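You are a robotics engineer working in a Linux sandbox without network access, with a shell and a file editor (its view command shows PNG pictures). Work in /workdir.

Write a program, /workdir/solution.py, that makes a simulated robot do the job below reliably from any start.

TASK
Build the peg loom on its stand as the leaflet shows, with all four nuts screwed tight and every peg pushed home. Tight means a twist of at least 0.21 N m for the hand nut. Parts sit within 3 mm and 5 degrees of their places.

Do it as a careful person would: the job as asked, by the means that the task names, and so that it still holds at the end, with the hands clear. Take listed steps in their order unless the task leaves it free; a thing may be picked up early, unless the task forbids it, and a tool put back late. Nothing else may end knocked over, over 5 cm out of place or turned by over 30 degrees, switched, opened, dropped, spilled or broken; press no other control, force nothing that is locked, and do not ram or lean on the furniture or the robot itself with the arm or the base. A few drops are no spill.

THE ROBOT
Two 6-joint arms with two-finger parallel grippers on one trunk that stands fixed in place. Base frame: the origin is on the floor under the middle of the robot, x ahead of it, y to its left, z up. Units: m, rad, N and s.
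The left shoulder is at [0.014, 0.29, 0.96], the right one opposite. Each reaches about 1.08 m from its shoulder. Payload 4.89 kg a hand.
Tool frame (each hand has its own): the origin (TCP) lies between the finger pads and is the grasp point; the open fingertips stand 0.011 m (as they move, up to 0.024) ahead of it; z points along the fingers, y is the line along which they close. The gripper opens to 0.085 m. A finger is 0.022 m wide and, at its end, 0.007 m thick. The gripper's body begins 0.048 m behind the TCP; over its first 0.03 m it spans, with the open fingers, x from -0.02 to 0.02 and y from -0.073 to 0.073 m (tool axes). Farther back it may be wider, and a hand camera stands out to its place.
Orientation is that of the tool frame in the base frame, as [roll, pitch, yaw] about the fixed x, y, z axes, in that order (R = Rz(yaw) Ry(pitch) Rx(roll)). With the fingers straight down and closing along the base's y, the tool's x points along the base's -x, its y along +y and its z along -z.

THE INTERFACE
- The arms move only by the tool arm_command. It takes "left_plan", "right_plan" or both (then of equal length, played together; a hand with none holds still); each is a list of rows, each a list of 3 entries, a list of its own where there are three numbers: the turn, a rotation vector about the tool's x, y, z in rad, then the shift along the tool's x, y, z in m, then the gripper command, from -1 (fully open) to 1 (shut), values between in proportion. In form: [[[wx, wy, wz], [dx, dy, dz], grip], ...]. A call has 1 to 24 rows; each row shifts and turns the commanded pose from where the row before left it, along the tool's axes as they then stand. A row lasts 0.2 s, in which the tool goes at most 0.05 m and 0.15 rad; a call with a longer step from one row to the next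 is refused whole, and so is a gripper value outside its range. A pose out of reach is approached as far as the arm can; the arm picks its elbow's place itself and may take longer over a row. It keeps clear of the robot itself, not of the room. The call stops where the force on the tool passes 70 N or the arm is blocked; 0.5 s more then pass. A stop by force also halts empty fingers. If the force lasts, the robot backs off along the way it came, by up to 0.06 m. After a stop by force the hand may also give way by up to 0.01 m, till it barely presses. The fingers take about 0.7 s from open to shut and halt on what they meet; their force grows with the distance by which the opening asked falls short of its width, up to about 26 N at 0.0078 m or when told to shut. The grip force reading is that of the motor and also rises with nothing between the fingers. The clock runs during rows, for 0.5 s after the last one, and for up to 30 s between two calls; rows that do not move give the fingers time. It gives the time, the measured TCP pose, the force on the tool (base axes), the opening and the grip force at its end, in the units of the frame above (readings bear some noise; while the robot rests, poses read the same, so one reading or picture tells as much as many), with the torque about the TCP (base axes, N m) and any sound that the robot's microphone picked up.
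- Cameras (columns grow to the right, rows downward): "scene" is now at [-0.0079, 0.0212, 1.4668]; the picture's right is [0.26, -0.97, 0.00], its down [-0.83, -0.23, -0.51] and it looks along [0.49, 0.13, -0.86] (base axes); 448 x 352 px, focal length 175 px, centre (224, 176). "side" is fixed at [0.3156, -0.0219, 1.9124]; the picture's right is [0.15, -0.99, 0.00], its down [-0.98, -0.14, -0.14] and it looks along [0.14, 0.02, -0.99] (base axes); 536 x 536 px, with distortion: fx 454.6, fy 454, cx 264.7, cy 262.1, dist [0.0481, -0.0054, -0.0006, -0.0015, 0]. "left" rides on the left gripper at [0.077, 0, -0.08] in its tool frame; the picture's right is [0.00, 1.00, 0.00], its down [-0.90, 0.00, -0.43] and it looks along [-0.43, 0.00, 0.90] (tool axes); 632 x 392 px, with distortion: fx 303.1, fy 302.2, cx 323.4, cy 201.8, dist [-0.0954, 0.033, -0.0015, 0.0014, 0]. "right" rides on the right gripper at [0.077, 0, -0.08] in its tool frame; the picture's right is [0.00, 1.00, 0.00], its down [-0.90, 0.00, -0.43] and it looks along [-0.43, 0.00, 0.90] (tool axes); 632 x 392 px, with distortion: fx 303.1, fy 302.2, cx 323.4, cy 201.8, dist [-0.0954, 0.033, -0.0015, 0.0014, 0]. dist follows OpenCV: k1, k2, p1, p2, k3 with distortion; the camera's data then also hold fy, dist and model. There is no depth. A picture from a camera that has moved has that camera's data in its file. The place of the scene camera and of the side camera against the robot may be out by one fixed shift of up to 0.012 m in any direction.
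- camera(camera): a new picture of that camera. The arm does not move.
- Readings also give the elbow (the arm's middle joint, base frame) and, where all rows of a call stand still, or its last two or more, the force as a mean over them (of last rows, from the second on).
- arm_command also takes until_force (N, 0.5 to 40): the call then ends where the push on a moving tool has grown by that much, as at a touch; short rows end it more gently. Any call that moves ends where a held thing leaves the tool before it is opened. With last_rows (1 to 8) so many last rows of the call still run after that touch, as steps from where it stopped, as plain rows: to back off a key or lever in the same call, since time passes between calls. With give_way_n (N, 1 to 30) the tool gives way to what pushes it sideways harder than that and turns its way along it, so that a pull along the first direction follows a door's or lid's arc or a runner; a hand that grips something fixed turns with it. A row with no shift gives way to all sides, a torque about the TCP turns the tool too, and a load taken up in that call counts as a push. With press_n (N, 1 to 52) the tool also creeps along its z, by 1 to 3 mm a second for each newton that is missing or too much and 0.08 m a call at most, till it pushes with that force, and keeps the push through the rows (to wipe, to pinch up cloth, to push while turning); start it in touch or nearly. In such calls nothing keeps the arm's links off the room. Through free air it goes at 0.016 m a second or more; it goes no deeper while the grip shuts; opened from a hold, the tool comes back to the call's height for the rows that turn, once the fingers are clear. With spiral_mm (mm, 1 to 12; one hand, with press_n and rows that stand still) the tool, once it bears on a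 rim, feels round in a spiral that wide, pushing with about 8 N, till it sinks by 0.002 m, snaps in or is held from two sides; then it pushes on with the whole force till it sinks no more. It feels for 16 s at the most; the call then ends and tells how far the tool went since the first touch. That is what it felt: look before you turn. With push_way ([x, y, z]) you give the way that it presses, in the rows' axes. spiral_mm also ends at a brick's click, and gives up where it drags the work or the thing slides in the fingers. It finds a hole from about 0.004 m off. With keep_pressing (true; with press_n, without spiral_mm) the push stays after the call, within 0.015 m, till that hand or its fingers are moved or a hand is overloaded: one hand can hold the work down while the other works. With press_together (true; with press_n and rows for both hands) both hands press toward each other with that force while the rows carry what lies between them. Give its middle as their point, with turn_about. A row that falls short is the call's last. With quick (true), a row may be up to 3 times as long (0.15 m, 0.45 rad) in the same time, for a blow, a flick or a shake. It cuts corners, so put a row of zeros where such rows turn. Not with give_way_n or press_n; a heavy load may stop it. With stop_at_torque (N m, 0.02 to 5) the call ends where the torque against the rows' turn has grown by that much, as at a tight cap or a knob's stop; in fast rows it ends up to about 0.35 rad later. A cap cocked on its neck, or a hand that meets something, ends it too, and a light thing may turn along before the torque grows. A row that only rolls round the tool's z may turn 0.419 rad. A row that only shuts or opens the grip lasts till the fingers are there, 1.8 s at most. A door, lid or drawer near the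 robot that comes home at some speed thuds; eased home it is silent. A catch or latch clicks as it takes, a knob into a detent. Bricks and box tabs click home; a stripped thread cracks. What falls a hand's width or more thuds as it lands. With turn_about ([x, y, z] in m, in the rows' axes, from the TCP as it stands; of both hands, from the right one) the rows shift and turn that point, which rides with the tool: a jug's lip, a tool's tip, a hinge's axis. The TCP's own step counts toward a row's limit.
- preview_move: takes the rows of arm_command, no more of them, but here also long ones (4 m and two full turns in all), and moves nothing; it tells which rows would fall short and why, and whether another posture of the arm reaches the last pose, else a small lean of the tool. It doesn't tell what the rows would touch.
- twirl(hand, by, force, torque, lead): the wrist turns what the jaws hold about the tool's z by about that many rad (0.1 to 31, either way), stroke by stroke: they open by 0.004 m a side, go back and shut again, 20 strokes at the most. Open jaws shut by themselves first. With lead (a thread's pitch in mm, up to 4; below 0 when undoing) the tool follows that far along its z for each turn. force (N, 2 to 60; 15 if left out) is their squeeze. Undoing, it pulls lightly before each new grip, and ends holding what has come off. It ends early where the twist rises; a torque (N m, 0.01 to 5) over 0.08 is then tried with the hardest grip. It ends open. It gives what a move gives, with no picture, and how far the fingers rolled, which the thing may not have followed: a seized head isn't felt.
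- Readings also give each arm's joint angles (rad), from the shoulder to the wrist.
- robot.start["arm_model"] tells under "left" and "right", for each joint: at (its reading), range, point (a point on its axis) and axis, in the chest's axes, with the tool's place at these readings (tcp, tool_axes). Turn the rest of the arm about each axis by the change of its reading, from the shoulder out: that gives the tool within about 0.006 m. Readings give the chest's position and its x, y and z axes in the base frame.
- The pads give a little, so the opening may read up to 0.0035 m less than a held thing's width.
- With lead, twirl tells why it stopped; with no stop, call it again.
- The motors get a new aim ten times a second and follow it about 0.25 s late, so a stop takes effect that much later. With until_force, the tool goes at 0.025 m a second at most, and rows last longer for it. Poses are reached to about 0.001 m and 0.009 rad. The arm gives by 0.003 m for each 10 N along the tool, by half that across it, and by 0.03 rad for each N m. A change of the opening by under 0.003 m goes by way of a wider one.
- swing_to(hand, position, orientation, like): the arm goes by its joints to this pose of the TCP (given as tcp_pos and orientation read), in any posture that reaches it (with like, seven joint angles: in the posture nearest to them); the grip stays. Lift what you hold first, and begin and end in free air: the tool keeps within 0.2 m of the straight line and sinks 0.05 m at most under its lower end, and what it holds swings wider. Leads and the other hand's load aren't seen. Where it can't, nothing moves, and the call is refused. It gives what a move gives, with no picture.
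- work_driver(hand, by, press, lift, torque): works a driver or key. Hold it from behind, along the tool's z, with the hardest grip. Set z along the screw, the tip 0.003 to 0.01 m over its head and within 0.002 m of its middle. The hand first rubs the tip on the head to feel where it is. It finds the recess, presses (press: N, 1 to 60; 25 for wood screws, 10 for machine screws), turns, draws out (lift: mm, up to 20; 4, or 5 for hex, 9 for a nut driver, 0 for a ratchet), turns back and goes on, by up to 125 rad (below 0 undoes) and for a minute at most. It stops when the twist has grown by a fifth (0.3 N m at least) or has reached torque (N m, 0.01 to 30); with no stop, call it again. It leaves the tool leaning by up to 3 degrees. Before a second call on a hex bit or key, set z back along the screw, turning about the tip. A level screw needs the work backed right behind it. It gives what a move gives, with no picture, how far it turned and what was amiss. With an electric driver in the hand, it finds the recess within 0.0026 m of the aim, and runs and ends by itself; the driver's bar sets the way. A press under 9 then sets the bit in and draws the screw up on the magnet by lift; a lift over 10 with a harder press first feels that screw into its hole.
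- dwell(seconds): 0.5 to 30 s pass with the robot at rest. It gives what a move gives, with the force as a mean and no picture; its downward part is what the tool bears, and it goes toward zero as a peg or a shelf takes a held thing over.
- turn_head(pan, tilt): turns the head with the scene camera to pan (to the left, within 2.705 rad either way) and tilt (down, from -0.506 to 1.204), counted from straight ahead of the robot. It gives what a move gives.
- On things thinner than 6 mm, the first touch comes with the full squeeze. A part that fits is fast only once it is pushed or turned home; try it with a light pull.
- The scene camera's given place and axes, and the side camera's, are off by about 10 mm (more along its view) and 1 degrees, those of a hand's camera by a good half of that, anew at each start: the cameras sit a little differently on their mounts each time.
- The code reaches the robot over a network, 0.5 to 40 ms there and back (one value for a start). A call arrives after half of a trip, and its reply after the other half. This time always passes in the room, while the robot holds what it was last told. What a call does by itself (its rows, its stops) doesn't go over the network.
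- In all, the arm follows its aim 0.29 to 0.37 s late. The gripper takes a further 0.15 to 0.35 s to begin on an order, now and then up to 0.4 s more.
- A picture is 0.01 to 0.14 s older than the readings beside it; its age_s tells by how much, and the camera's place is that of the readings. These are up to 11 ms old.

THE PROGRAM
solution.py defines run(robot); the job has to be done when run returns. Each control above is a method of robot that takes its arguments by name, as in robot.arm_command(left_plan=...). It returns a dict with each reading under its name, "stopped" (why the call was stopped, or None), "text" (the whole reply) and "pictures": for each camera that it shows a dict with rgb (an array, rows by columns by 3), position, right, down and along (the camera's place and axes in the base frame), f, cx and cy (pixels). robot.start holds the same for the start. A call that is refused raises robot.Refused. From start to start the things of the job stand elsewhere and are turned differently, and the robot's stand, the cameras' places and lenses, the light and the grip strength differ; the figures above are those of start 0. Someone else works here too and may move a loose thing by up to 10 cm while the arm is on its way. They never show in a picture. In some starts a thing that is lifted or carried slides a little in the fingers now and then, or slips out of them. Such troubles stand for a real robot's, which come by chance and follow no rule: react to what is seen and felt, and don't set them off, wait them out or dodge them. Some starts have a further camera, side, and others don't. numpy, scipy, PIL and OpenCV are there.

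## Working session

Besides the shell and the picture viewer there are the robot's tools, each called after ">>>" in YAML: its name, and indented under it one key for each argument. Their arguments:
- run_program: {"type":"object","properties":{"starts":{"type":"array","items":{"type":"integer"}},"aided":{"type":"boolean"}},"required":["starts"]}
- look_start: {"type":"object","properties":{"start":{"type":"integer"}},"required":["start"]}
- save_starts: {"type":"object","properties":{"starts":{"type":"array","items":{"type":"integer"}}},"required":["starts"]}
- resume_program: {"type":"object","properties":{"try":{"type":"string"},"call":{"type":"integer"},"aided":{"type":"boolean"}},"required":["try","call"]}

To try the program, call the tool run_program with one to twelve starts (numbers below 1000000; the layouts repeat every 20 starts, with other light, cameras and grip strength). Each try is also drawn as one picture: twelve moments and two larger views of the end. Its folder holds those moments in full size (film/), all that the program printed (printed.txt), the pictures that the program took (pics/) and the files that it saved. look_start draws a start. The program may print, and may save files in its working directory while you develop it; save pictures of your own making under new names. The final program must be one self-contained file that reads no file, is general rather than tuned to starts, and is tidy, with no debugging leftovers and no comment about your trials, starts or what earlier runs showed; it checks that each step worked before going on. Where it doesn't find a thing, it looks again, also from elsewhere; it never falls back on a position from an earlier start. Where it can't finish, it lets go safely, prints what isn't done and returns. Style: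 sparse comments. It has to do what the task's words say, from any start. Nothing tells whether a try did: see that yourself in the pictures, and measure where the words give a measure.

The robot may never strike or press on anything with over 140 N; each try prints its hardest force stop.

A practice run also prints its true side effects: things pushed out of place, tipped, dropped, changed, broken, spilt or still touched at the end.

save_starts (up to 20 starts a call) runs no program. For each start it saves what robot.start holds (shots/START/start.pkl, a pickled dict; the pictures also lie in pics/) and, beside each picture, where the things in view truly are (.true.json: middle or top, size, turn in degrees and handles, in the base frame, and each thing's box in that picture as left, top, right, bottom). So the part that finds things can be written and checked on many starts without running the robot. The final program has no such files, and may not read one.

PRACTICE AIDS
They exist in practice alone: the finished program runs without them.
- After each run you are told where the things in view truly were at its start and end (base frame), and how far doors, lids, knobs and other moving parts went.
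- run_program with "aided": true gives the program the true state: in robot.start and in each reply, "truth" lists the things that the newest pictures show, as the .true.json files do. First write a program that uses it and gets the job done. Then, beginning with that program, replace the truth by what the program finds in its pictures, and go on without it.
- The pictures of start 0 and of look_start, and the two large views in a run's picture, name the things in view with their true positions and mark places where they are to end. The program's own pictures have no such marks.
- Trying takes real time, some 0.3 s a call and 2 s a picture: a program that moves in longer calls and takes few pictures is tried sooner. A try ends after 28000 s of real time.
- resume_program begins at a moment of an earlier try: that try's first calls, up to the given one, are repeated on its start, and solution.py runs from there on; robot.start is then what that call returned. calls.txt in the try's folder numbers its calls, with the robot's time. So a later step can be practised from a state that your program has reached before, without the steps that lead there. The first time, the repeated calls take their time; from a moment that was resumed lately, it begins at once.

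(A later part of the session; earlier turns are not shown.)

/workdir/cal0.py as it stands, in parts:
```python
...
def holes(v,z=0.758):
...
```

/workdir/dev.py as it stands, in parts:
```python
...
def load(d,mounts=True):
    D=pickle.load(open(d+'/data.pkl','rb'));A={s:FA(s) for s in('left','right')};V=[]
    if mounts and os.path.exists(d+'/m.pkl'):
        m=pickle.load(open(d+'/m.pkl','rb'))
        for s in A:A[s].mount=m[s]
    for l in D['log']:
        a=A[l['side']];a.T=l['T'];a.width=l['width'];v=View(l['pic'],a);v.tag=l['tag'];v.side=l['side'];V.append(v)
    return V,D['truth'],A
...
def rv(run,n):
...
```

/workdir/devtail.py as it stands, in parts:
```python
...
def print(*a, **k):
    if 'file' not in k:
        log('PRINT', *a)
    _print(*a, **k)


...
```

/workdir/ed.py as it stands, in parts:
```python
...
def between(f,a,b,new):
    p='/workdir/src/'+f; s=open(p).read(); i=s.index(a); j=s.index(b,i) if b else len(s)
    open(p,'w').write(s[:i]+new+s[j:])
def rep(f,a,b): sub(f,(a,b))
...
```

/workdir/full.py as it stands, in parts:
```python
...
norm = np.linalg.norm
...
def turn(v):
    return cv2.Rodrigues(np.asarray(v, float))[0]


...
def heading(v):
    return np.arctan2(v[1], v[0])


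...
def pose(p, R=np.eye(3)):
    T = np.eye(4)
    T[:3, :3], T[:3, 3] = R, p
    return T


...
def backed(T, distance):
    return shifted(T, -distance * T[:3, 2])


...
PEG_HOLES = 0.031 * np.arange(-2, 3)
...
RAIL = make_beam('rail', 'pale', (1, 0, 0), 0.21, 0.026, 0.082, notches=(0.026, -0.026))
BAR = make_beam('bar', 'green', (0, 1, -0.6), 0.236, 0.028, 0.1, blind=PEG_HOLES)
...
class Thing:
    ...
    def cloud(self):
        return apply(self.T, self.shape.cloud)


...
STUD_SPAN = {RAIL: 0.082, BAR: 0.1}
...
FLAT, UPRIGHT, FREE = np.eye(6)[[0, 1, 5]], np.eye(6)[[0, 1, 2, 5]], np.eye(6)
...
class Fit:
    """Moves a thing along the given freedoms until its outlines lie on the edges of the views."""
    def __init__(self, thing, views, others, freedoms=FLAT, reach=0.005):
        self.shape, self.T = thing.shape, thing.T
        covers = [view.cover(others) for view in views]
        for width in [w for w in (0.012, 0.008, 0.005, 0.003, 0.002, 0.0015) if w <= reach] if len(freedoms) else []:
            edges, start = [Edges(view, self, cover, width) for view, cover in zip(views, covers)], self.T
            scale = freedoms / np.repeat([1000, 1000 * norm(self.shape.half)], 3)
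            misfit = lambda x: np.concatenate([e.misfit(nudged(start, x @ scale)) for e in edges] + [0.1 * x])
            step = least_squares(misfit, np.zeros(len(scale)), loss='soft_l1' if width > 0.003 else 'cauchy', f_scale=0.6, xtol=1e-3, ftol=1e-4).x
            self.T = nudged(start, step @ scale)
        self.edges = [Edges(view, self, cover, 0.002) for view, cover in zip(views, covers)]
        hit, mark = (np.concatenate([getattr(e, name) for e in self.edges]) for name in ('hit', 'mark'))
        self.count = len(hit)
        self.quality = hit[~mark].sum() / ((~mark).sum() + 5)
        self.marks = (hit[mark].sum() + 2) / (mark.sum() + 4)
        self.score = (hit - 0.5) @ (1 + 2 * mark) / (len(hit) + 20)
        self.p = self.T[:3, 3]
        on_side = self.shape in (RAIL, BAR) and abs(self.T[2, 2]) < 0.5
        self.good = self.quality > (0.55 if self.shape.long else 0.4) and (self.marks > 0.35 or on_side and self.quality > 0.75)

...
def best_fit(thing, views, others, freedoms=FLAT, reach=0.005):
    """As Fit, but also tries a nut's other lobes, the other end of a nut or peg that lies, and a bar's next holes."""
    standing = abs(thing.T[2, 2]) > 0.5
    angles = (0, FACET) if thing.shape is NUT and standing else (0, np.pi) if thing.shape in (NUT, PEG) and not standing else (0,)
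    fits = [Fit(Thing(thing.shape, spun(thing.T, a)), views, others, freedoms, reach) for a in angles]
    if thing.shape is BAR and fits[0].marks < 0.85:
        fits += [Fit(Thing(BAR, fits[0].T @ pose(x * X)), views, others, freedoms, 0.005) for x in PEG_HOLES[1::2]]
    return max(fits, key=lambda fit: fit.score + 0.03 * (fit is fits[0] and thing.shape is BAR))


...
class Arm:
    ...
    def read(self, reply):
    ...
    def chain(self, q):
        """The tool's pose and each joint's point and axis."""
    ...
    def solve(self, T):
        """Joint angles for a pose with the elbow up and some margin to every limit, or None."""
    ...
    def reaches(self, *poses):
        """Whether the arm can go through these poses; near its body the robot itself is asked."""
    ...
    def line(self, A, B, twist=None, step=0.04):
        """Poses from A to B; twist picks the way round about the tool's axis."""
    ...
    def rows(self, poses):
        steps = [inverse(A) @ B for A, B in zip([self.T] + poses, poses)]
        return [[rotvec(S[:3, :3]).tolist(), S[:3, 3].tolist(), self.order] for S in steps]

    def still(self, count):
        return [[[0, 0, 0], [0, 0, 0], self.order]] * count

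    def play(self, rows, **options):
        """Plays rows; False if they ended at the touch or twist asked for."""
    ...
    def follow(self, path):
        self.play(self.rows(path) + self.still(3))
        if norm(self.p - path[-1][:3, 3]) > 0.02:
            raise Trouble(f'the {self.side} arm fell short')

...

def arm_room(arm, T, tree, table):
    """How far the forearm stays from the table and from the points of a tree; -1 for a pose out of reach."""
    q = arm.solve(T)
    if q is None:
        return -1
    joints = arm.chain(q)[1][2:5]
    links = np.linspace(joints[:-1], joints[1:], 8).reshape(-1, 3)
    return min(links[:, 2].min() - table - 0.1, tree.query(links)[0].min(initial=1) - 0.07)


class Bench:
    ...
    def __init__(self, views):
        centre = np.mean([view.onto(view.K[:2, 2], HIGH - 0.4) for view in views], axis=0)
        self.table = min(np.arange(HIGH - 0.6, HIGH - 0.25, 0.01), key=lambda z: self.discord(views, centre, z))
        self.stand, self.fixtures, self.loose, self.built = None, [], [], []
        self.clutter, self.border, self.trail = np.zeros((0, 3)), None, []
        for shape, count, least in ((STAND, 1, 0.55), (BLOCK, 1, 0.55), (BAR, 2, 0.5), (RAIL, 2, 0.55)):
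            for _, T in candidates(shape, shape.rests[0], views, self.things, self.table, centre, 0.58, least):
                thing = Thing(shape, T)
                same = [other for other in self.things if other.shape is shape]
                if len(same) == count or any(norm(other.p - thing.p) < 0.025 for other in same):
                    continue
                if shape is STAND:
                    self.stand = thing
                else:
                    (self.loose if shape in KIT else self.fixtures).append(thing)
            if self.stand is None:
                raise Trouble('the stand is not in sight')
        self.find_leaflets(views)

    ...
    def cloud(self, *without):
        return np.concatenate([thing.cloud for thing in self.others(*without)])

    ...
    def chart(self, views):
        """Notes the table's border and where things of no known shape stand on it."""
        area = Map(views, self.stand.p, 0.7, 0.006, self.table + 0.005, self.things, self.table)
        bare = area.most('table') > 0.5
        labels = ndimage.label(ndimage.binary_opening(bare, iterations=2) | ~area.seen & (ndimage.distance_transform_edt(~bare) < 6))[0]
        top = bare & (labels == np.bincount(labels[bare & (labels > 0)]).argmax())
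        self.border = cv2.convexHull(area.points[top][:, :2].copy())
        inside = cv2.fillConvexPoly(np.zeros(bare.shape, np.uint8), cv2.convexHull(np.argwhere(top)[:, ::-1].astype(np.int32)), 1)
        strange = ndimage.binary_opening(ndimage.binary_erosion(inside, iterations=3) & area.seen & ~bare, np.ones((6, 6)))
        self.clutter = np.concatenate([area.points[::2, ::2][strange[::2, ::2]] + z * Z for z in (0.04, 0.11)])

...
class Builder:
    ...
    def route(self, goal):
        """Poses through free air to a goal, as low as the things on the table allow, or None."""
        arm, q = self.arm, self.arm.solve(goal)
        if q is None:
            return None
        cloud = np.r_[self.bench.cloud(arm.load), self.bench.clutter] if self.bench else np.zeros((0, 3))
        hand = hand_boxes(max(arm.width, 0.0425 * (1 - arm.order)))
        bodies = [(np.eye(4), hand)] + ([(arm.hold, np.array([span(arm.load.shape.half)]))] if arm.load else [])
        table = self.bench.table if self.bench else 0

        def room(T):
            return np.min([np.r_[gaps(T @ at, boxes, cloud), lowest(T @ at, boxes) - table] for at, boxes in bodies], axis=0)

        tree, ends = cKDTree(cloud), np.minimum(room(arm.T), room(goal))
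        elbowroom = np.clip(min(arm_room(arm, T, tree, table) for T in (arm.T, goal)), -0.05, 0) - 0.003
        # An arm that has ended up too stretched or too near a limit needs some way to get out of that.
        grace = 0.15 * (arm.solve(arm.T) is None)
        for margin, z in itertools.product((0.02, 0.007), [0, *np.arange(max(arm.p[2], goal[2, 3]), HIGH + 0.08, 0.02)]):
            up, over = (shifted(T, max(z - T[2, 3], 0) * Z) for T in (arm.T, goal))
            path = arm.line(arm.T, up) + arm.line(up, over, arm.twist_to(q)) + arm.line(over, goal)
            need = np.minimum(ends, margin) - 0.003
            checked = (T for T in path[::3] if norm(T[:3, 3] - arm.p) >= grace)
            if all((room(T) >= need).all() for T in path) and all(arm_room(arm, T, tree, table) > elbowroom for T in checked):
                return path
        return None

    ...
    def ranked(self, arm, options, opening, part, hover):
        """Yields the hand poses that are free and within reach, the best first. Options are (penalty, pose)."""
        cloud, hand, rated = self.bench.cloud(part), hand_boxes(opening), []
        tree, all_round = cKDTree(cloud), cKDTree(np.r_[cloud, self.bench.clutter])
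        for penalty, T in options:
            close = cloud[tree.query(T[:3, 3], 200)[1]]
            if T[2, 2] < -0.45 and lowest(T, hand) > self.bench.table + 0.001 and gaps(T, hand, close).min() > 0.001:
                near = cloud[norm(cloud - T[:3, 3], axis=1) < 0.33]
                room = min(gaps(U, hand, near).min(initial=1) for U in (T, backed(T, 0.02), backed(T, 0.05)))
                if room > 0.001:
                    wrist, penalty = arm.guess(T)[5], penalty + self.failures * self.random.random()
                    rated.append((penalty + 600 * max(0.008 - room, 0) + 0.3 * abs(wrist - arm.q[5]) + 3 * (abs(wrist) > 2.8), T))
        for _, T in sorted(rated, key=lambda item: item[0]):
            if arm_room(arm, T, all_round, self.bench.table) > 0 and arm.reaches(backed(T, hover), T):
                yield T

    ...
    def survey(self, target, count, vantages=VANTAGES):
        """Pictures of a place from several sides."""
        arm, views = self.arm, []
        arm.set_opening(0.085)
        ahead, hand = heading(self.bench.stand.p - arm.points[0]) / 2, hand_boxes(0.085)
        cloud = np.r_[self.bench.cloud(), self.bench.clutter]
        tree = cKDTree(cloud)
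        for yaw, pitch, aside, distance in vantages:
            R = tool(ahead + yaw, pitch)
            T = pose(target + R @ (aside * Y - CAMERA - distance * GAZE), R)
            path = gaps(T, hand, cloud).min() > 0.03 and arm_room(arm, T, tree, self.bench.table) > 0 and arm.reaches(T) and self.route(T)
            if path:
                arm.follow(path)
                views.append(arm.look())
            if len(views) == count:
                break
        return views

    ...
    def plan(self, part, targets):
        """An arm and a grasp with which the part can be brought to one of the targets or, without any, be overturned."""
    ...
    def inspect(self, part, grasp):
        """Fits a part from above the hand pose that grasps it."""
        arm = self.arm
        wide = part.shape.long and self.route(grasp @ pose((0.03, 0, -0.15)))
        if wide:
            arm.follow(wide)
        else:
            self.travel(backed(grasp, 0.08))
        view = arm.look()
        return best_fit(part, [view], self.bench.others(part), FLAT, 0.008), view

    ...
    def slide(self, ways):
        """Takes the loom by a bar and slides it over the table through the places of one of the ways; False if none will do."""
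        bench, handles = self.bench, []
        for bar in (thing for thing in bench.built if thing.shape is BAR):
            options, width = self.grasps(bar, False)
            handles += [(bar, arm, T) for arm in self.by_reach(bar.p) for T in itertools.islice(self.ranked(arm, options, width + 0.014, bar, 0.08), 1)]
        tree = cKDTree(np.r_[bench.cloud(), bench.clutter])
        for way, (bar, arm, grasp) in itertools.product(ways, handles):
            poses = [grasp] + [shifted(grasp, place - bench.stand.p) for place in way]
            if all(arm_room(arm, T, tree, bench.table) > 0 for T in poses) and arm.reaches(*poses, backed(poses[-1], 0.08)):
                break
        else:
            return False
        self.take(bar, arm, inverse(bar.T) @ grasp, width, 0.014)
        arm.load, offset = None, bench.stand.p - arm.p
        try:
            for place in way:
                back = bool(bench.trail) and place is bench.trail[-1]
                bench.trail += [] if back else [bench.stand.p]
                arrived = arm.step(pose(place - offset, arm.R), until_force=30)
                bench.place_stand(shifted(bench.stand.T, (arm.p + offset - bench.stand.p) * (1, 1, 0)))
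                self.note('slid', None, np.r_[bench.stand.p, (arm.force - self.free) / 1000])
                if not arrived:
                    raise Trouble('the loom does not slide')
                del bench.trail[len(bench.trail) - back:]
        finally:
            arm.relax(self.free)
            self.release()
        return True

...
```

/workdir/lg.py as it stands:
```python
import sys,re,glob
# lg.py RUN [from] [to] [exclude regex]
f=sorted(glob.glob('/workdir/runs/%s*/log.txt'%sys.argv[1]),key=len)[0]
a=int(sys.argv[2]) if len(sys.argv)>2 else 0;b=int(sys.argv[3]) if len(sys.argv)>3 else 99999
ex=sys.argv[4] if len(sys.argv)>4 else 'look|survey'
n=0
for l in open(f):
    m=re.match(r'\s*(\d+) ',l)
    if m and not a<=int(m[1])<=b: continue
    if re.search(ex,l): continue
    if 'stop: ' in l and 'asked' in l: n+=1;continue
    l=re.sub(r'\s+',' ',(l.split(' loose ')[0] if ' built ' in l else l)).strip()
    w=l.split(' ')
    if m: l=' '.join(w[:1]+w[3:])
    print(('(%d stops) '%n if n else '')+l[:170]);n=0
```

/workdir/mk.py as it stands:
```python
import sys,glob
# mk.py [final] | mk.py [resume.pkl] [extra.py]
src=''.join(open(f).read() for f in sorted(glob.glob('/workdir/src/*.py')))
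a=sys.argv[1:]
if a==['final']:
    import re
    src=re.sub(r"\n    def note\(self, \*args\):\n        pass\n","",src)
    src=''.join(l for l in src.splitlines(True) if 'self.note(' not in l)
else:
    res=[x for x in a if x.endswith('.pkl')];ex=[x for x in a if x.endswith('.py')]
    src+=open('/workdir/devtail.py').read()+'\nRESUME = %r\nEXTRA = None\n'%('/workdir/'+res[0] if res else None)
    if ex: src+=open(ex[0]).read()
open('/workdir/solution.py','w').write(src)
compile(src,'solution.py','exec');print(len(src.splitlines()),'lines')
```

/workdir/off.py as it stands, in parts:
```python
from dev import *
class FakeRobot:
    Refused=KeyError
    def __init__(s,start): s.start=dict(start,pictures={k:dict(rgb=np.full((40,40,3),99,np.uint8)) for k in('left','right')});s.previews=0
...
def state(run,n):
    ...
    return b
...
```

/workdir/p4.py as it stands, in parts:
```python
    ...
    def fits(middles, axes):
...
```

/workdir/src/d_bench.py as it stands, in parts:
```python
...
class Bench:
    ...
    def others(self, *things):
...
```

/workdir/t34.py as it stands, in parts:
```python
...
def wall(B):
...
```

```bash
cd /workdir && cp -r src src_bak6 && cat ed.py && grep -n "arm_room" src/*.py *.py | grep -v "^full\|^solution" | cut -c1-170 && cat > p5.py <<'EOF'
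from ed import *
rep(F,'''    """As Fit, but also tries a nut's other lobes, the other end of a nut or peg that lies, and a bar's next holes."""
    standing = abs(thing.T[2, 2]) > 0.5
''','''    """As Fit, but also tries a nut's other lobes, the other end of a nut or peg that lies, and a beam shifted or turned over."""
    standing, beam = abs(thing.T[2, 2]) > 0.5, thing.shape in STUD_SPAN
''')
rep(F,'''    if thing.shape is BAR and fits[0].marks < 0.85:
        fits += [Fit(Thing(BAR, fits[0].T @ pose(x * X)), views, others, freedoms, 0.005) for x in PEG_HOLES[1::2]]
    return max(fits, key=lambda fit: fit.score + 0.03 * (fit is fits[0] and thing.shape is BAR))
''','''    if beam and fits[0].marks < 0.85:
        shifts = [*PEG_HOLES[1::2]] * (thing.shape is BAR) + [0.01, -0.01] * int(fits[0].quality > 0.6)
        fits += [Fit(Thing(thing.shape, fits[0].T @ pose(x * X)), views, others, freedoms, 0.005) for x in shifts]
    best = max(fits, key=lambda fit: fit.score + 0.03 * (beam and fit is fits[0]))
    if beam and standing and best.good and freedoms is FLAT:
        turned = Fit(Thing(thing.shape, best.T @ pose(0 * X, turn(np.pi * X))), views, others, FLAT, 0.003)
        return max(best, turned, key=lambda fit: fit.evidence + 5 * (fit is best))
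    return best
''')
rep(F,'''        self.score = (hit - 0.5) @ (1 + 2 * mark) / (len(hit) + 20)
''','''        self.evidence = (hit - 0.5) @ (1 + 2 * mark)
        self.score = self.evidence / (len(hit) + 20)
''')
between(A,'def arm_room(','XXXX','') if False else None
s=open(A).read();i=s.index('\n\ndef arm_room(')
open(A,'w').write(s[:i]+'''

def arm_room(arm, T, tree, bench):
    """How far forearm and wrist stay from the table, the wall and the points of a tree; -1 for a pose out of reach."""
    q = arm.solve(T)
    if q is None or bench is None:
        return -1 if q is None else 1
    joints = np.r_[arm.chain(q)[1][2:], [T[:3, 3]]]
    links = np.linspace(joints[:2], joints[1:3], 8).reshape(-1, 3)
    wrist = np.r_[joints[1:4], joints[1:4] - 0.4 * np.diff(joints[1:], axis=0)]
    behind = (wrist[:, :2] @ bench.wall[:2] + bench.wall[2]).max()
    return min(links[:, 2].min() - bench.table - 0.1, tree.query(links)[0].min(initial=1) - 0.07, -behind - 0.1)
''')
rep(A,'''        self.play(self.rows(path) + self.still(3))
        if norm(self.p - path[-1]''','''        """Goes through the poses; if something stops the arm, it comes back a little the way it went."""
        way = [self.T] + path
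        try:
            self.play(self.rows(path) + self.still(3))
        except Trouble:
            if self.holding or not self.load:
                back = way[np.argmin([norm(T - self.T) for T in way])::-1][:4]
                self.play(self.rows(self.line(self.T, back[0]) + back[1:]) + self.still(3))
            raise
        if norm(self.p - path[-1]''')
rep(D,'''        self.clutter, self.border, self.trail = np.zeros((0, 3)), None, []
''','''        self.clutter, self.border, self.wall, self.trail = np.zeros((0, 3)), None, -Z, []
''')
rep(D,'''        """Notes the table's border and where things of no known shape stand on it."""''','''        """Notes the table's border, its far edge as a wall, and where things of no known shape stand on it."""''')
rep(D,'''        inside = cv2.fillConvexPoly(np.zeros(bare.shape''','''        hull = ConvexHull(self.border[:, 0])
        lengths = norm(np.diff(hull.points[hull.simplices], axis=1)[:, 0], axis=1)
        self.wall = hull.equations[np.argmax(lengths * (hull.equations[:, 0] > 0.3))]
        inside = cv2.fillConvexPoly(np.zeros(bare.shape''')
rep(E,'min(arm_room(arm, T, tree, table) for T in (arm.T, goal))','min(arm_room(arm, T, tree, self.bench) for T in (arm.T, goal))')
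rep(E,'all(arm_room(arm, T, tree, table) > elbowroom','all(arm_room(arm, T, tree, self.bench) > elbowroom')
rep(E,'''            if arm_room(arm, T, all_round, self.bench.table) > 0 and arm.reaches(backed(T, hover), T):''','''            if all(arm_room(arm, U, all_round, self.bench) > 0 for U in (T, backed(T, hover))) and arm.reaches(backed(T, hover), T):''')
rep(E,'arm_room(arm, T, tree, self.bench.table) > 0 and arm.reaches(T)','arm_room(arm, T, tree, self.bench) > 0 and arm.reaches(T)')
rep(E,'arm_room(arm, T, tree, bench.table) > 0 for T in poses','arm_room(arm, T, tree, bench) > 0 for T in poses')
rep(E,'''        wide = part.shape.long and self.route(grasp @ pose((0.03, 0, -0.15)))
''','''        high = grasp @ pose((0.03, 0, -0.15))
        wide = part.shape.long and arm_room(arm, high, cKDTree(self.bench.cloud()), self.bench) > 0 and self.route(high)
''')
EOF
python p5.py && python mk.py && grep -n "wall\|border" off.py devtail.py | cut -c1-200
```

```text
def sub(f,*pairs):
    f='/workdir/src/'+f
    s=open(f).read()
    for a,b in pairs:
        assert a in s,(f,a)
        s=s.replace(a,b)
    open(f,'w').write(s)
def between(f,a,b,new):
    p='/workdir/src/'+f; s=open(p).read(); i=s.index(a); j=s.index(b,i) if b else len(s)
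    open(p,'w').write(s[:i]+new+s[j:])
def rep(f,a,b): sub(f,(a,b))
E,D,S,F,V,A='e_build.py','d_bench.py','aa_shapes.py','bb_fit.py','b_view.py','c_arm.py'
src/d_bench.py:3:def arm_room(arm, T, tree, table):
src/e_build.py:32:        elbowroom = np.clip(min(arm_room(arm, T, tree, table) for T in (arm.T, goal)), -0.05, 0) - 0.003
src/e_build.py:40:            if all((room(T) >= need).all() for T in path) and all(arm_room(arm, T, tree, table) > elbowroom for T in checked):
src/e_build.py:63:            if arm_room(arm, T, all_round, self.bench.table) > 0 and arm.reaches(backed(T, hover), T):
src/e_build.py:88:            path = gaps(T, hand, cloud).min() > 0.03 and arm_room(arm, T, tree, self.bench.table) > 0 and arm.reaches(T) and self.route(T)
src/e_build.py:414:            if all(arm_room(arm, T, tree, bench.table) > 0 for T in poses) and arm.reaches(*poses, backed(poses[-1], 0.08)):
e11.py:6:s=open('src/'+D).read();i=s.index('def gaps(');j=s.index('def arm_room(')
e7.py:5:""",'''def arm_room(arm, T, tree, table):
e7.py:78:        elbowroom = np.clip(min(arm_room(arm, T, tree, table) for T in (arm.T, goal)), -0.05, 0) - 0.003
e7.py:83:            if all((room(T) >= need).all() for T in path) and all(arm_room(arm, T, tree, table) > elbowroom for T in path[::3]):
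e7.py:93:""","""            if arm_room(arm, T, all_round, self.bench.table) > 0 and arm.reaches(backed(T, hover), T):
e7.py:100:""","""            path = gaps(T, hand, cloud).min() > 0.03 and arm_room(arm, T, tree, self.bench.table) > 0 and arm.reaches(T) and self.route(T)
e7.py:170:            if all(arm_room(arm, T, tree, bench.table) > 0 for T in poses) and arm.reaches(*poses, backed(poses[-1], 0.08)):
t47.py:5:    T=backed(v.hand,d);q=arm.solve(T);print(d,T[:3,3],T[:3,2],q,arm_room(arm,T,tree,b.bench.table))Traceback (most recent call last):
  File "/workdir/p5.py", line 24, in <module>
    s=open(A).read();i=s.index('\n\ndef arm_room(')
      ~~~~^^^
FileNotFoundError: [Errno 2] No such file or directory: 'c_arm.py'
```

```bash
cd /workdir && python - <<'P'
s=open('p5.py').read()
i=s.index("between(A,'def arm_room(");j=s.index("def arm_room(arm, T, tree, bench)");k=s.index("rep(A,'''        self.play")
body=s[j:k].rstrip()[:-4]
open('p6.py','w').write("from ed import *\nbetween(D,'def arm_room(','\\n\\nclass Bench','''"+body+"''')\n"+s[k:])
P
python p6.py && python mk.py && sed -n 1,22p src/d_bench.py && python - <<'P'
s=open('/workdir/off.py').read()
s=s.replace("    return b\n","    H=ConvexHull(B.border[:,0]);L=norm(np.diff(H.points[H.simplices],axis=1)[:,0],axis=1);B.wall=H.equations[np.argmax(L*(H.equations[:,0]>0.3))]\n    return b\n")
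open('/workdir/off.py','w').write(s)
P
cat > t32.py <<'E'
from off import *
b=state('041_start164',103);B=b.bench
print(B.wall)
part=[t for t in B.loose if t.shape is RAIL][0]
V=[rv('041_start164',n)[0] for n in (93,95,97)]
for dx in np.arange(-0.02,0.021,0.005):
  out=[]
  for R in (turn(np.pi*X),np.eye(3)):
    f=best_fit(Thing(RAIL,part.T@pose(dx*X,R)),V,B.others(part));out.append('%2.0f %5.1f %.2f %.2f %.2f %s'%(f.T[2,2],1000*(f.p-part.p)[0],f.quality,f.marks,f.score,f.good))
  print('%.3f'%dx,out)
t=time.time();way=b.plan(part,[]);print(way and (way[0].side,part.T@way[1]),time.time()-t)
spots=B.spots(part,part.T[:3,:3]);print(len(spots))
for spot in spots[1::3]:
    t=time.time();w=b.plan(Thing(part.shape,spot[1]),[]);print(spot[1][:3,3],heading(spot[1][:3,0]),bool(w),w and bool(b.plan(part,[spot])),time.time()-t)
    if w: break
E
python t32.py
```

```text
2114 lines


def arm_room(arm, T, tree, bench):
    """How far forearm and wrist stay from the table, the wall and the points of a tree; -1 for a pose out of reach."""
    q = arm.solve(T)
    if q is None or bench is None:
        return -1 if q is None else 1
    joints = np.r_[arm.chain(q)[1][2:], [T[:3, 3]]]
    links = np.linspace(joints[:2], joints[1:3], 8).reshape(-1, 3)
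    wrist = np.r_[joints[1:4], joints[1:4] - 0.4 * np.diff(joints[1:], axis=0)]
    behind = (wrist[:, :2] @ bench.wall[:2] + bench.wall[2]).max()
    return min(links[:, 2].min() - bench.table - 0.1, tree.query(links)[0].min(initial=1) - 0.07, -behind - 0.1)


class Bench:
    """What is known of the table and the things on it."""

    def __init__(self, views):
        centre = np.mean([view.onto(view.K[:2, 2], HIGH - 0.4) for view in views], axis=0)
        self.table = min(np.arange(HIGH - 0.6, HIGH - 0.25, 0.01), key=lambda z: self.discord(views, centre, z))
        self.stand, self.fixtures, self.loose, self.built = None, [], [], []
        self.clutter, self.border, self.wall, self.trail = np.zeros((0, 3)), None, -Z, []
[ 1.     -0.0057 -0.9172]
-0.020 [' 1 -26.8 0.73 0.06 -0.20 False', '-1 -26.8 0.74 0.12 0.03 False']
-0.015 [' 1   0.1 0.93 0.98 0.72 True', ' 1   0.1 0.93 0.98 0.72 True']
-0.010 [' 1   0.1 0.93 0.98 0.72 True', ' 1   0.1 0.93 0.98 0.72 True']
-0.005 [' 1   0.1 0.93 0.98 0.72 True', ' 1   0.1 0.93 0.98 0.72 True']
0.000 [' 1   0.1 0.93 0.98 0.72 True', ' 1   0.1 0.93 0.98 0.72 True']
0.005 [' 1   0.1 0.93 0.98 0.72 True', ' 1   0.1 0.93 0.98 0.72 True']
0.010 [' 1   0.1 0.93 0.98 0.72 True', ' 1   0.1 0.93 0.98 0.72 True']
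0.015 [' 1   0.1 0.93 0.98 0.72 True', ' 1   0.1 0.93 0.98 0.72 True']
0.020 [' 1   9.6 0.81 0.19 -0.04 False', '-1  26.4 0.77 0.11 0.06 False']
None 0.29236674308776855
36
[0.7005 0.5151 0.749 ] -0.44867884894649035 False None 0.07973599433898926
[0.7005 0.5401 0.749 ] 2.6929138046433034 False None 0.15185546875
[0.7005 0.5401 0.749 ] 2.1693150290450043 True True 0.26342344284057617
```

```bash
cd /workdir && for r in 160 161 162 163 165 166 167 168 169; do echo "== $r"; grep -h "PRINT" runs/041_start$r/log.txt | cut -c1-120; done; python lg.py 041_start161 0 2000 'look|survey|update|loom w0.[4-9]|above|guide|hold|insert|harder| ! (install|rescue|extract|take)|astray\?|free_hand|seat |stroke|snug|lift|first turn|asked|seated|set_down|install' | tail -42 | cut -c1-150
```

```text
== 160
 316  647 1118 PRINT trying again: injected
 447  938 1437 PRINT trying again: injected
 586 1221 1689 PRINT not done: 3 x nut not tight
== 161
 484  906 1441 PRINT trying again: injected
 635 1268 1844 PRINT trying again: the rod was not caught squarely
 755 1495 2071 PRINT not done: 3 x nut not tight
== 162
 300  619 1075 PRINT trying again: injected
 402  846 1356 PRINT trying again: injected
 481 1014 1512 PRINT trying again: injected
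 824 1487 1998 PRINT trying again: the rod was not caught squarely
 942 1718 2230 PRINT not done: 3 x nut not tight
== 163
 179  369  693 PRINT trying again: injected
 444  909 1422 PRINT trying again: injected
 735 1480 2030 PRINT the loom is built
== 165
 118  261  559 PRINT trying again: the bar has slipped out
 159  341  652 PRINT trying again: the bar is not in its place
 977 1875 2533 PRINT trying again: no loose peg is in sight
1058 2045 2699 PRINT the loom is built
== 166
 874 1614 2224 PRINT the loom is built
== 167
 135  294  618 PRINT trying again: the bar has slipped out
 451  911 1490 PRINT trying again: the nut is not where it was
 958 1754 2411 PRINT the loom is built
== 168
 802 1501 2149 PRINT the loom is built
== 169
 849 1606 2231 PRINT the loom is built
529 search
539 astray [0.]
539 rescue
539 uncover
539 slide
539 take left bar at [602.91 171.66 786.15] slack 0.014
548 width [28.3]
549 slid [627.57 151.54 739.15 -6.5 3.2 1.1 ]
550 slid [511.77 154.34 739.15 3.1 1.7 1.8 ]
553 search
559 rescue
559 extract
565 rough width [38.6 39. ]
574 search
586 slide
586 take left bar at [593.55 151.04 786.15] slack 0.014
594 width [27.9]
595 slid [625.32 152.21 739.15 -5.3 -0.5 0. ]
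596 slid [523.02 174.51 739.15 4.3 -2.5 1. ]
604 take left peg at [ 671.92 -158.11 758.65] slack 0.014
612 width [12.7]
628 take left rod at [496.28 376.6 745.33] slack 0.014
635 width [0.1]
635 PRINT trying again: the rod was not caught squarely
637 search
644 take left rod at [423.93 303.6 745.15] slack 0.014
654 width [12.2]
674 relay
674 relay
677 take left peg at [686.07 403.93 745.65] slack 0.014
685 width [12.9]
694 overturn
694 take left peg at [698.3 424.87 745.66] slack 0.014
702 width [12.6]
709 search
721 take left peg at [672.53 498.73 758.65] slack 0.014
729 width [12.6]
744 audit
750 audit [94.24 61.19 67.09 70.49 66.13 63.54 81.58 72.86 74.65 93.76 72.22]
750 withdraw
755 PRINT not done: 3 x nut not tight
755 end
```

```bash
cd /workdir && python lg.py 041_start162 700 860 'survey|update|loom w0.[4-9]|above|guide|hold|insert|harder| ! (install|rescue|extract|take)|astray\?|free_hand|seat |stroke|snug|lift|first turn|asked|seated|install' | cut -c1-150 | tail -50; python - <<'E'
import pickle,glob
for run,a,b in (('041_start162',600,860),('041_start161',500,660)):
  last=None
  for f in sorted(glob.glob('/workdir/runs/%s/view_*.pkl'%run)):
    n=int(f[-8:-4])
    if a<n<b:
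        D=pickle.load(open(f,'rb'));r=[(t['centre'],t['yaw']) for t in D['truth'] if 'rod' in t['name'] and t['centre'][2]<0.75]
        if r and r!=last: print(run,n,r);last=r
E
```

```text
742 uncover
742 unblock
742 take left rod at [478.53 232.76 774.89] slack 0.014
744 look left 115
748 width [12.]
749 set_down
755 search
757 look left 116
759 look left 117
761 look left 118
763 look left 119
765 look left 120
767 look left 121
770 look left 122
773 look left 123
773 astray [ 0.97 481.45 230.65 764.34]
773 rescue
773 extract
780 rough width [12.8 12.95]
782 set_down
789 search
791 look left 124
793 look left 125
795 look left 126
796 take left peg at [ 383.01 -143.23 759.39] slack 0.014
798 look left 127
803 width [12.7]
806 look left 128
816 look left 129
817 take left rod at [379.39 381.72 746.13] slack 0.014
819 look left 130
824 width [0.]
824 PRINT trying again: the rod was not caught squarely
826 search
829 look left 131
832 look left 132
835 look left 133
835 take left rod at [659.43 510.48 746.49] slack 0.014
837 look left 134
842 width [11.9]
845 look left 135
855 look left 136
855 relay
855 rescue
855 extract
041_start162 744 [([0.38, 0.381, 0.746], 2.0)]
041_start162 757 [([0.38, 0.381, 0.746], 2.0), ([0.655, 0.507, 0.746], -148.0)]
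041_start162 829 [([0.417, 0.321, 0.746], 2.0), ([0.655, 0.507, 0.746], -148.0)]
041_start162 845 [([0.417, 0.321, 0.746], 2.0)]
041_start161 531 [([0.497, 0.375, 0.746], -2.0)]
041_start161 639 [([0.424, 0.304, 0.746], -3.0)]
```

```bash
cd /workdir && python lg.py 041_start165 100 215 'survey|update| ! (install|rescue|extract|take)|free_hand|asked' | cut -c1-150; python lg.py 041_start165 955 1058 'look|survey|update|loom w0.[4-9]|above|guide|hold|insert|harder| ! (install|rescue|extract|take)|free_hand|seat |stroke|snug|lift|first turn|asked|seated|set_down|width'| cut -c1-150
```

```text
100 harder [ 0.1 -4.3 -0.6 16.8]
106 look left 26
106 loom w0.46 q0.63 m0.70 n538 [-0.05 0.14 0.06]
106 seated q0.95 m0.95 n209 [-0.84 0.82 0. ]
106 install bar [82. 0.] built 2
107 take left bar at [394.57 439.51 748.62] slack 0.014
109 look left 27
116 width [28.1]
117 lift [1. 0.1 0.4]
118 stop: stopped in row 10 (left hand): the held thing left the tool; the commanded pose is now the measured one {}
118 sound: ['heard: thud']
118 PRINT trying again: the bar has slipped out
120 search
122 look left 28
124 look left 29
126 look left 30
126 loom w0.79 q0.89 m0.69 n1483 [-0.42 0.64 -3.22]
126 seat bar q0.01 m0.12 n243 [ 2.65 -0.62 0. ]
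126 seat bar q0.00 m0.18 n677 [-0.31 1.83 0. ]
126 install bar [82. 0.] built 2
126 take left bar at [424.79 407.86 748.62] slack 0.014
128 look left 31
134 width [28.]
135 lift [0.8 0.3 3. ]
137 look left 32
137 hold q0.42 m0.77 n168 [31.7 -0. 2.64 7.5 ]
137 loom w0.65 q0.76 m0.82 n498 [ 0.69 -0.05 5.21]
137 guide q0.81 m0.50 n260 [ 0.32 -0.48 -3.35]
146 above [-0.16 -0.33 2.39 -1.75 0.11]
150 insert [ 0.44 -0.23 10.69 -0.2 0. 6.1 ]
152 harder [ 1.81 -2.7 0.4 12.9 ]
159 look left 33
159 loom w0.63 q0.78 m0.73 n526 [-0.82 0.23 -6.03]
159 seated q0.46 m0.71 n225 [ 3.76 32.57 0. ]
159 PRINT trying again: the bar is not in its place
161 search
163 look left 34
165 look left 35
167 look left 36
167 loom w0.67 q0.76 m0.68 n1925 [ 0.09 -0.18 -1. ]
167 seat bar q0.34 m0.30 n887 [0.29 0.74 0. ]
167 seat bar q0.04 m0.08 n736 [ 0.18 -0.69 0. ]
167 seat peg q0.00 m0.50 n89 [0. 0. 0.]
167 seat peg q0.00 m0.50 n80 [0. 0. 0.]
167 seat peg q0.00 m0.50 n77 [0. 0. 0.]
167 seat peg q0.00 m0.50 n77 [0. 0. 0.]
167 seat peg q0.09 m0.50 n82 [-2.04 1.81 0. ]
167 seat peg q0.00 m0.50 n68 [0. 0. 0.]
167 seat peg q0.00 m0.50 n100 [0. 0. 0.]
167 seat peg q0.00 m0.50 n95 [0. 0. 0.]
167 seat peg q0.00 m0.50 n94 [0. 0. 0.]
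167 seat peg q0.15 m0.50 n76 [-1.28 0.57 0. ]
169 look left 37
171 look left 38
171 astray? [ 1.4 564.82 180.71 790.45]
173 look left 39
175 look left 40
177 look left 41
177 loom w0.43 q0.64 m0.45 n2304 [ 0.28 -0.09 -1.15]
177 seat bar q0.09 m0.12 n968 [ 1.78 32.56 0. ]
177 seat bar q0.04 m0.08 n735 [-0.08 -0.73 0. ]
177 seat peg q0.00 m0.50 n230 [0. 0. 0.]
177 seat peg q0.00 m0.50 n243 [0. 0. 0.]
177 seat peg q0.00 m0.50 n229 [-0.18 -0.18 0. ]
177 seat peg q0.03 m0.50 n223 [-4.51 1.31 0. ]
177 seat peg q0.05 m0.50 n194 [-2.31 1.02 0. ]
177 seat peg q0.01 m0.50 n128 [-0.53 -2.6 0. ]
177 seat peg q0.00 m0.50 n102 [0. 0. 0.]
177 seat peg q0.00 m0.50 n94 [0. 0. 0.]
177 seat peg q0.00 m0.50 n95 [0. 0. 0.]
177 seat peg q0.14 m0.50 n76 [-1.56 0.47 0. ]
177 astray [ 1.41 564.81 180.62 790.23]
177 install bar [82. 0.] built 2
177 rescue
177 extract
191 rough width [28.1 28.24]
193 lift [-0.3 0.3 0.7]
193 set_down
199 search
202 look left 42
204 look left 43
206 look left 44
206 loom w0.80 q0.95 m0.69 n427 [-0.14 -0.04 2.8 ]
206 seat bar q0.11 m0.22 n180 [ 0.97 -1.86 0. ]
206 seat bar q0.06 m0.17 n189 [ 2.14 -0.38 0. ]
206 seat peg q0.10 m0.50 n35 [-0.41 4.3 0. ]
206 seat peg q0.22 m0.50 n41 [-4.69 2.61 0. ]
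206 seat peg q0.00 m0.50 n40 [0. 0. 0.]
206 seat peg q0.00 m0.50 n70 [0. 0. 0.]
206 seat peg q0.00 m0.50 n55 [0. 0. 0.]
206 seat peg q0.00 m0.50 n42 [0. 0. 0.]
206 seat peg q0.00 m0.50 n42 [0. 0. 0.]
206 seat peg q0.00 m0.50 n66 [0. 0. 0.]
206 install bar [82. 0.] built 2
206 take left bar at [534.76 443.54 748.62] slack 0.014
208 look left 45
214 width [27.9]
215 lift [ 0. -0.6 0. ]
958 spiral [ 12.6 3. -0.9 6.7 -2. -11. -1. ]
970 stop: stopped in row 4 (left hand): it sank and bears again, or is held from two sides; the commanded pose is now the measured one {'press_n': 8, 
970 spiral [-0.4 -0.4 -0.2 0.5 2. -2. 0. ]
977 install peg [-82. 62.] built 19
977 PRINT trying again: no loose peg is in sight
979 search
992 astray? [ 0.51 458.42 183.4 762.92]
996 astray [ 0.79 571.69 26.83 759.98]
996 install peg [-82. 62.] built 19
996 rescue
996 extract
1014 search
1020 install peg [-82. 62.] built 19
1020 take left peg at [562.12 22.17 759.12] slack 0.014
1047 audit
1053 audit [86.3 89.07 68. 66.67 67.02 67.57 66. 78.67 72.73 77.92 77.5 76. ]
1053 withdraw
1058 PRINT the loom is built
1058 end
```

```bash
cd /workdir && python t8.py 041_start165:137 041_start165:159 041_start165:994 041_start165:48
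```

```text
(no output)
```

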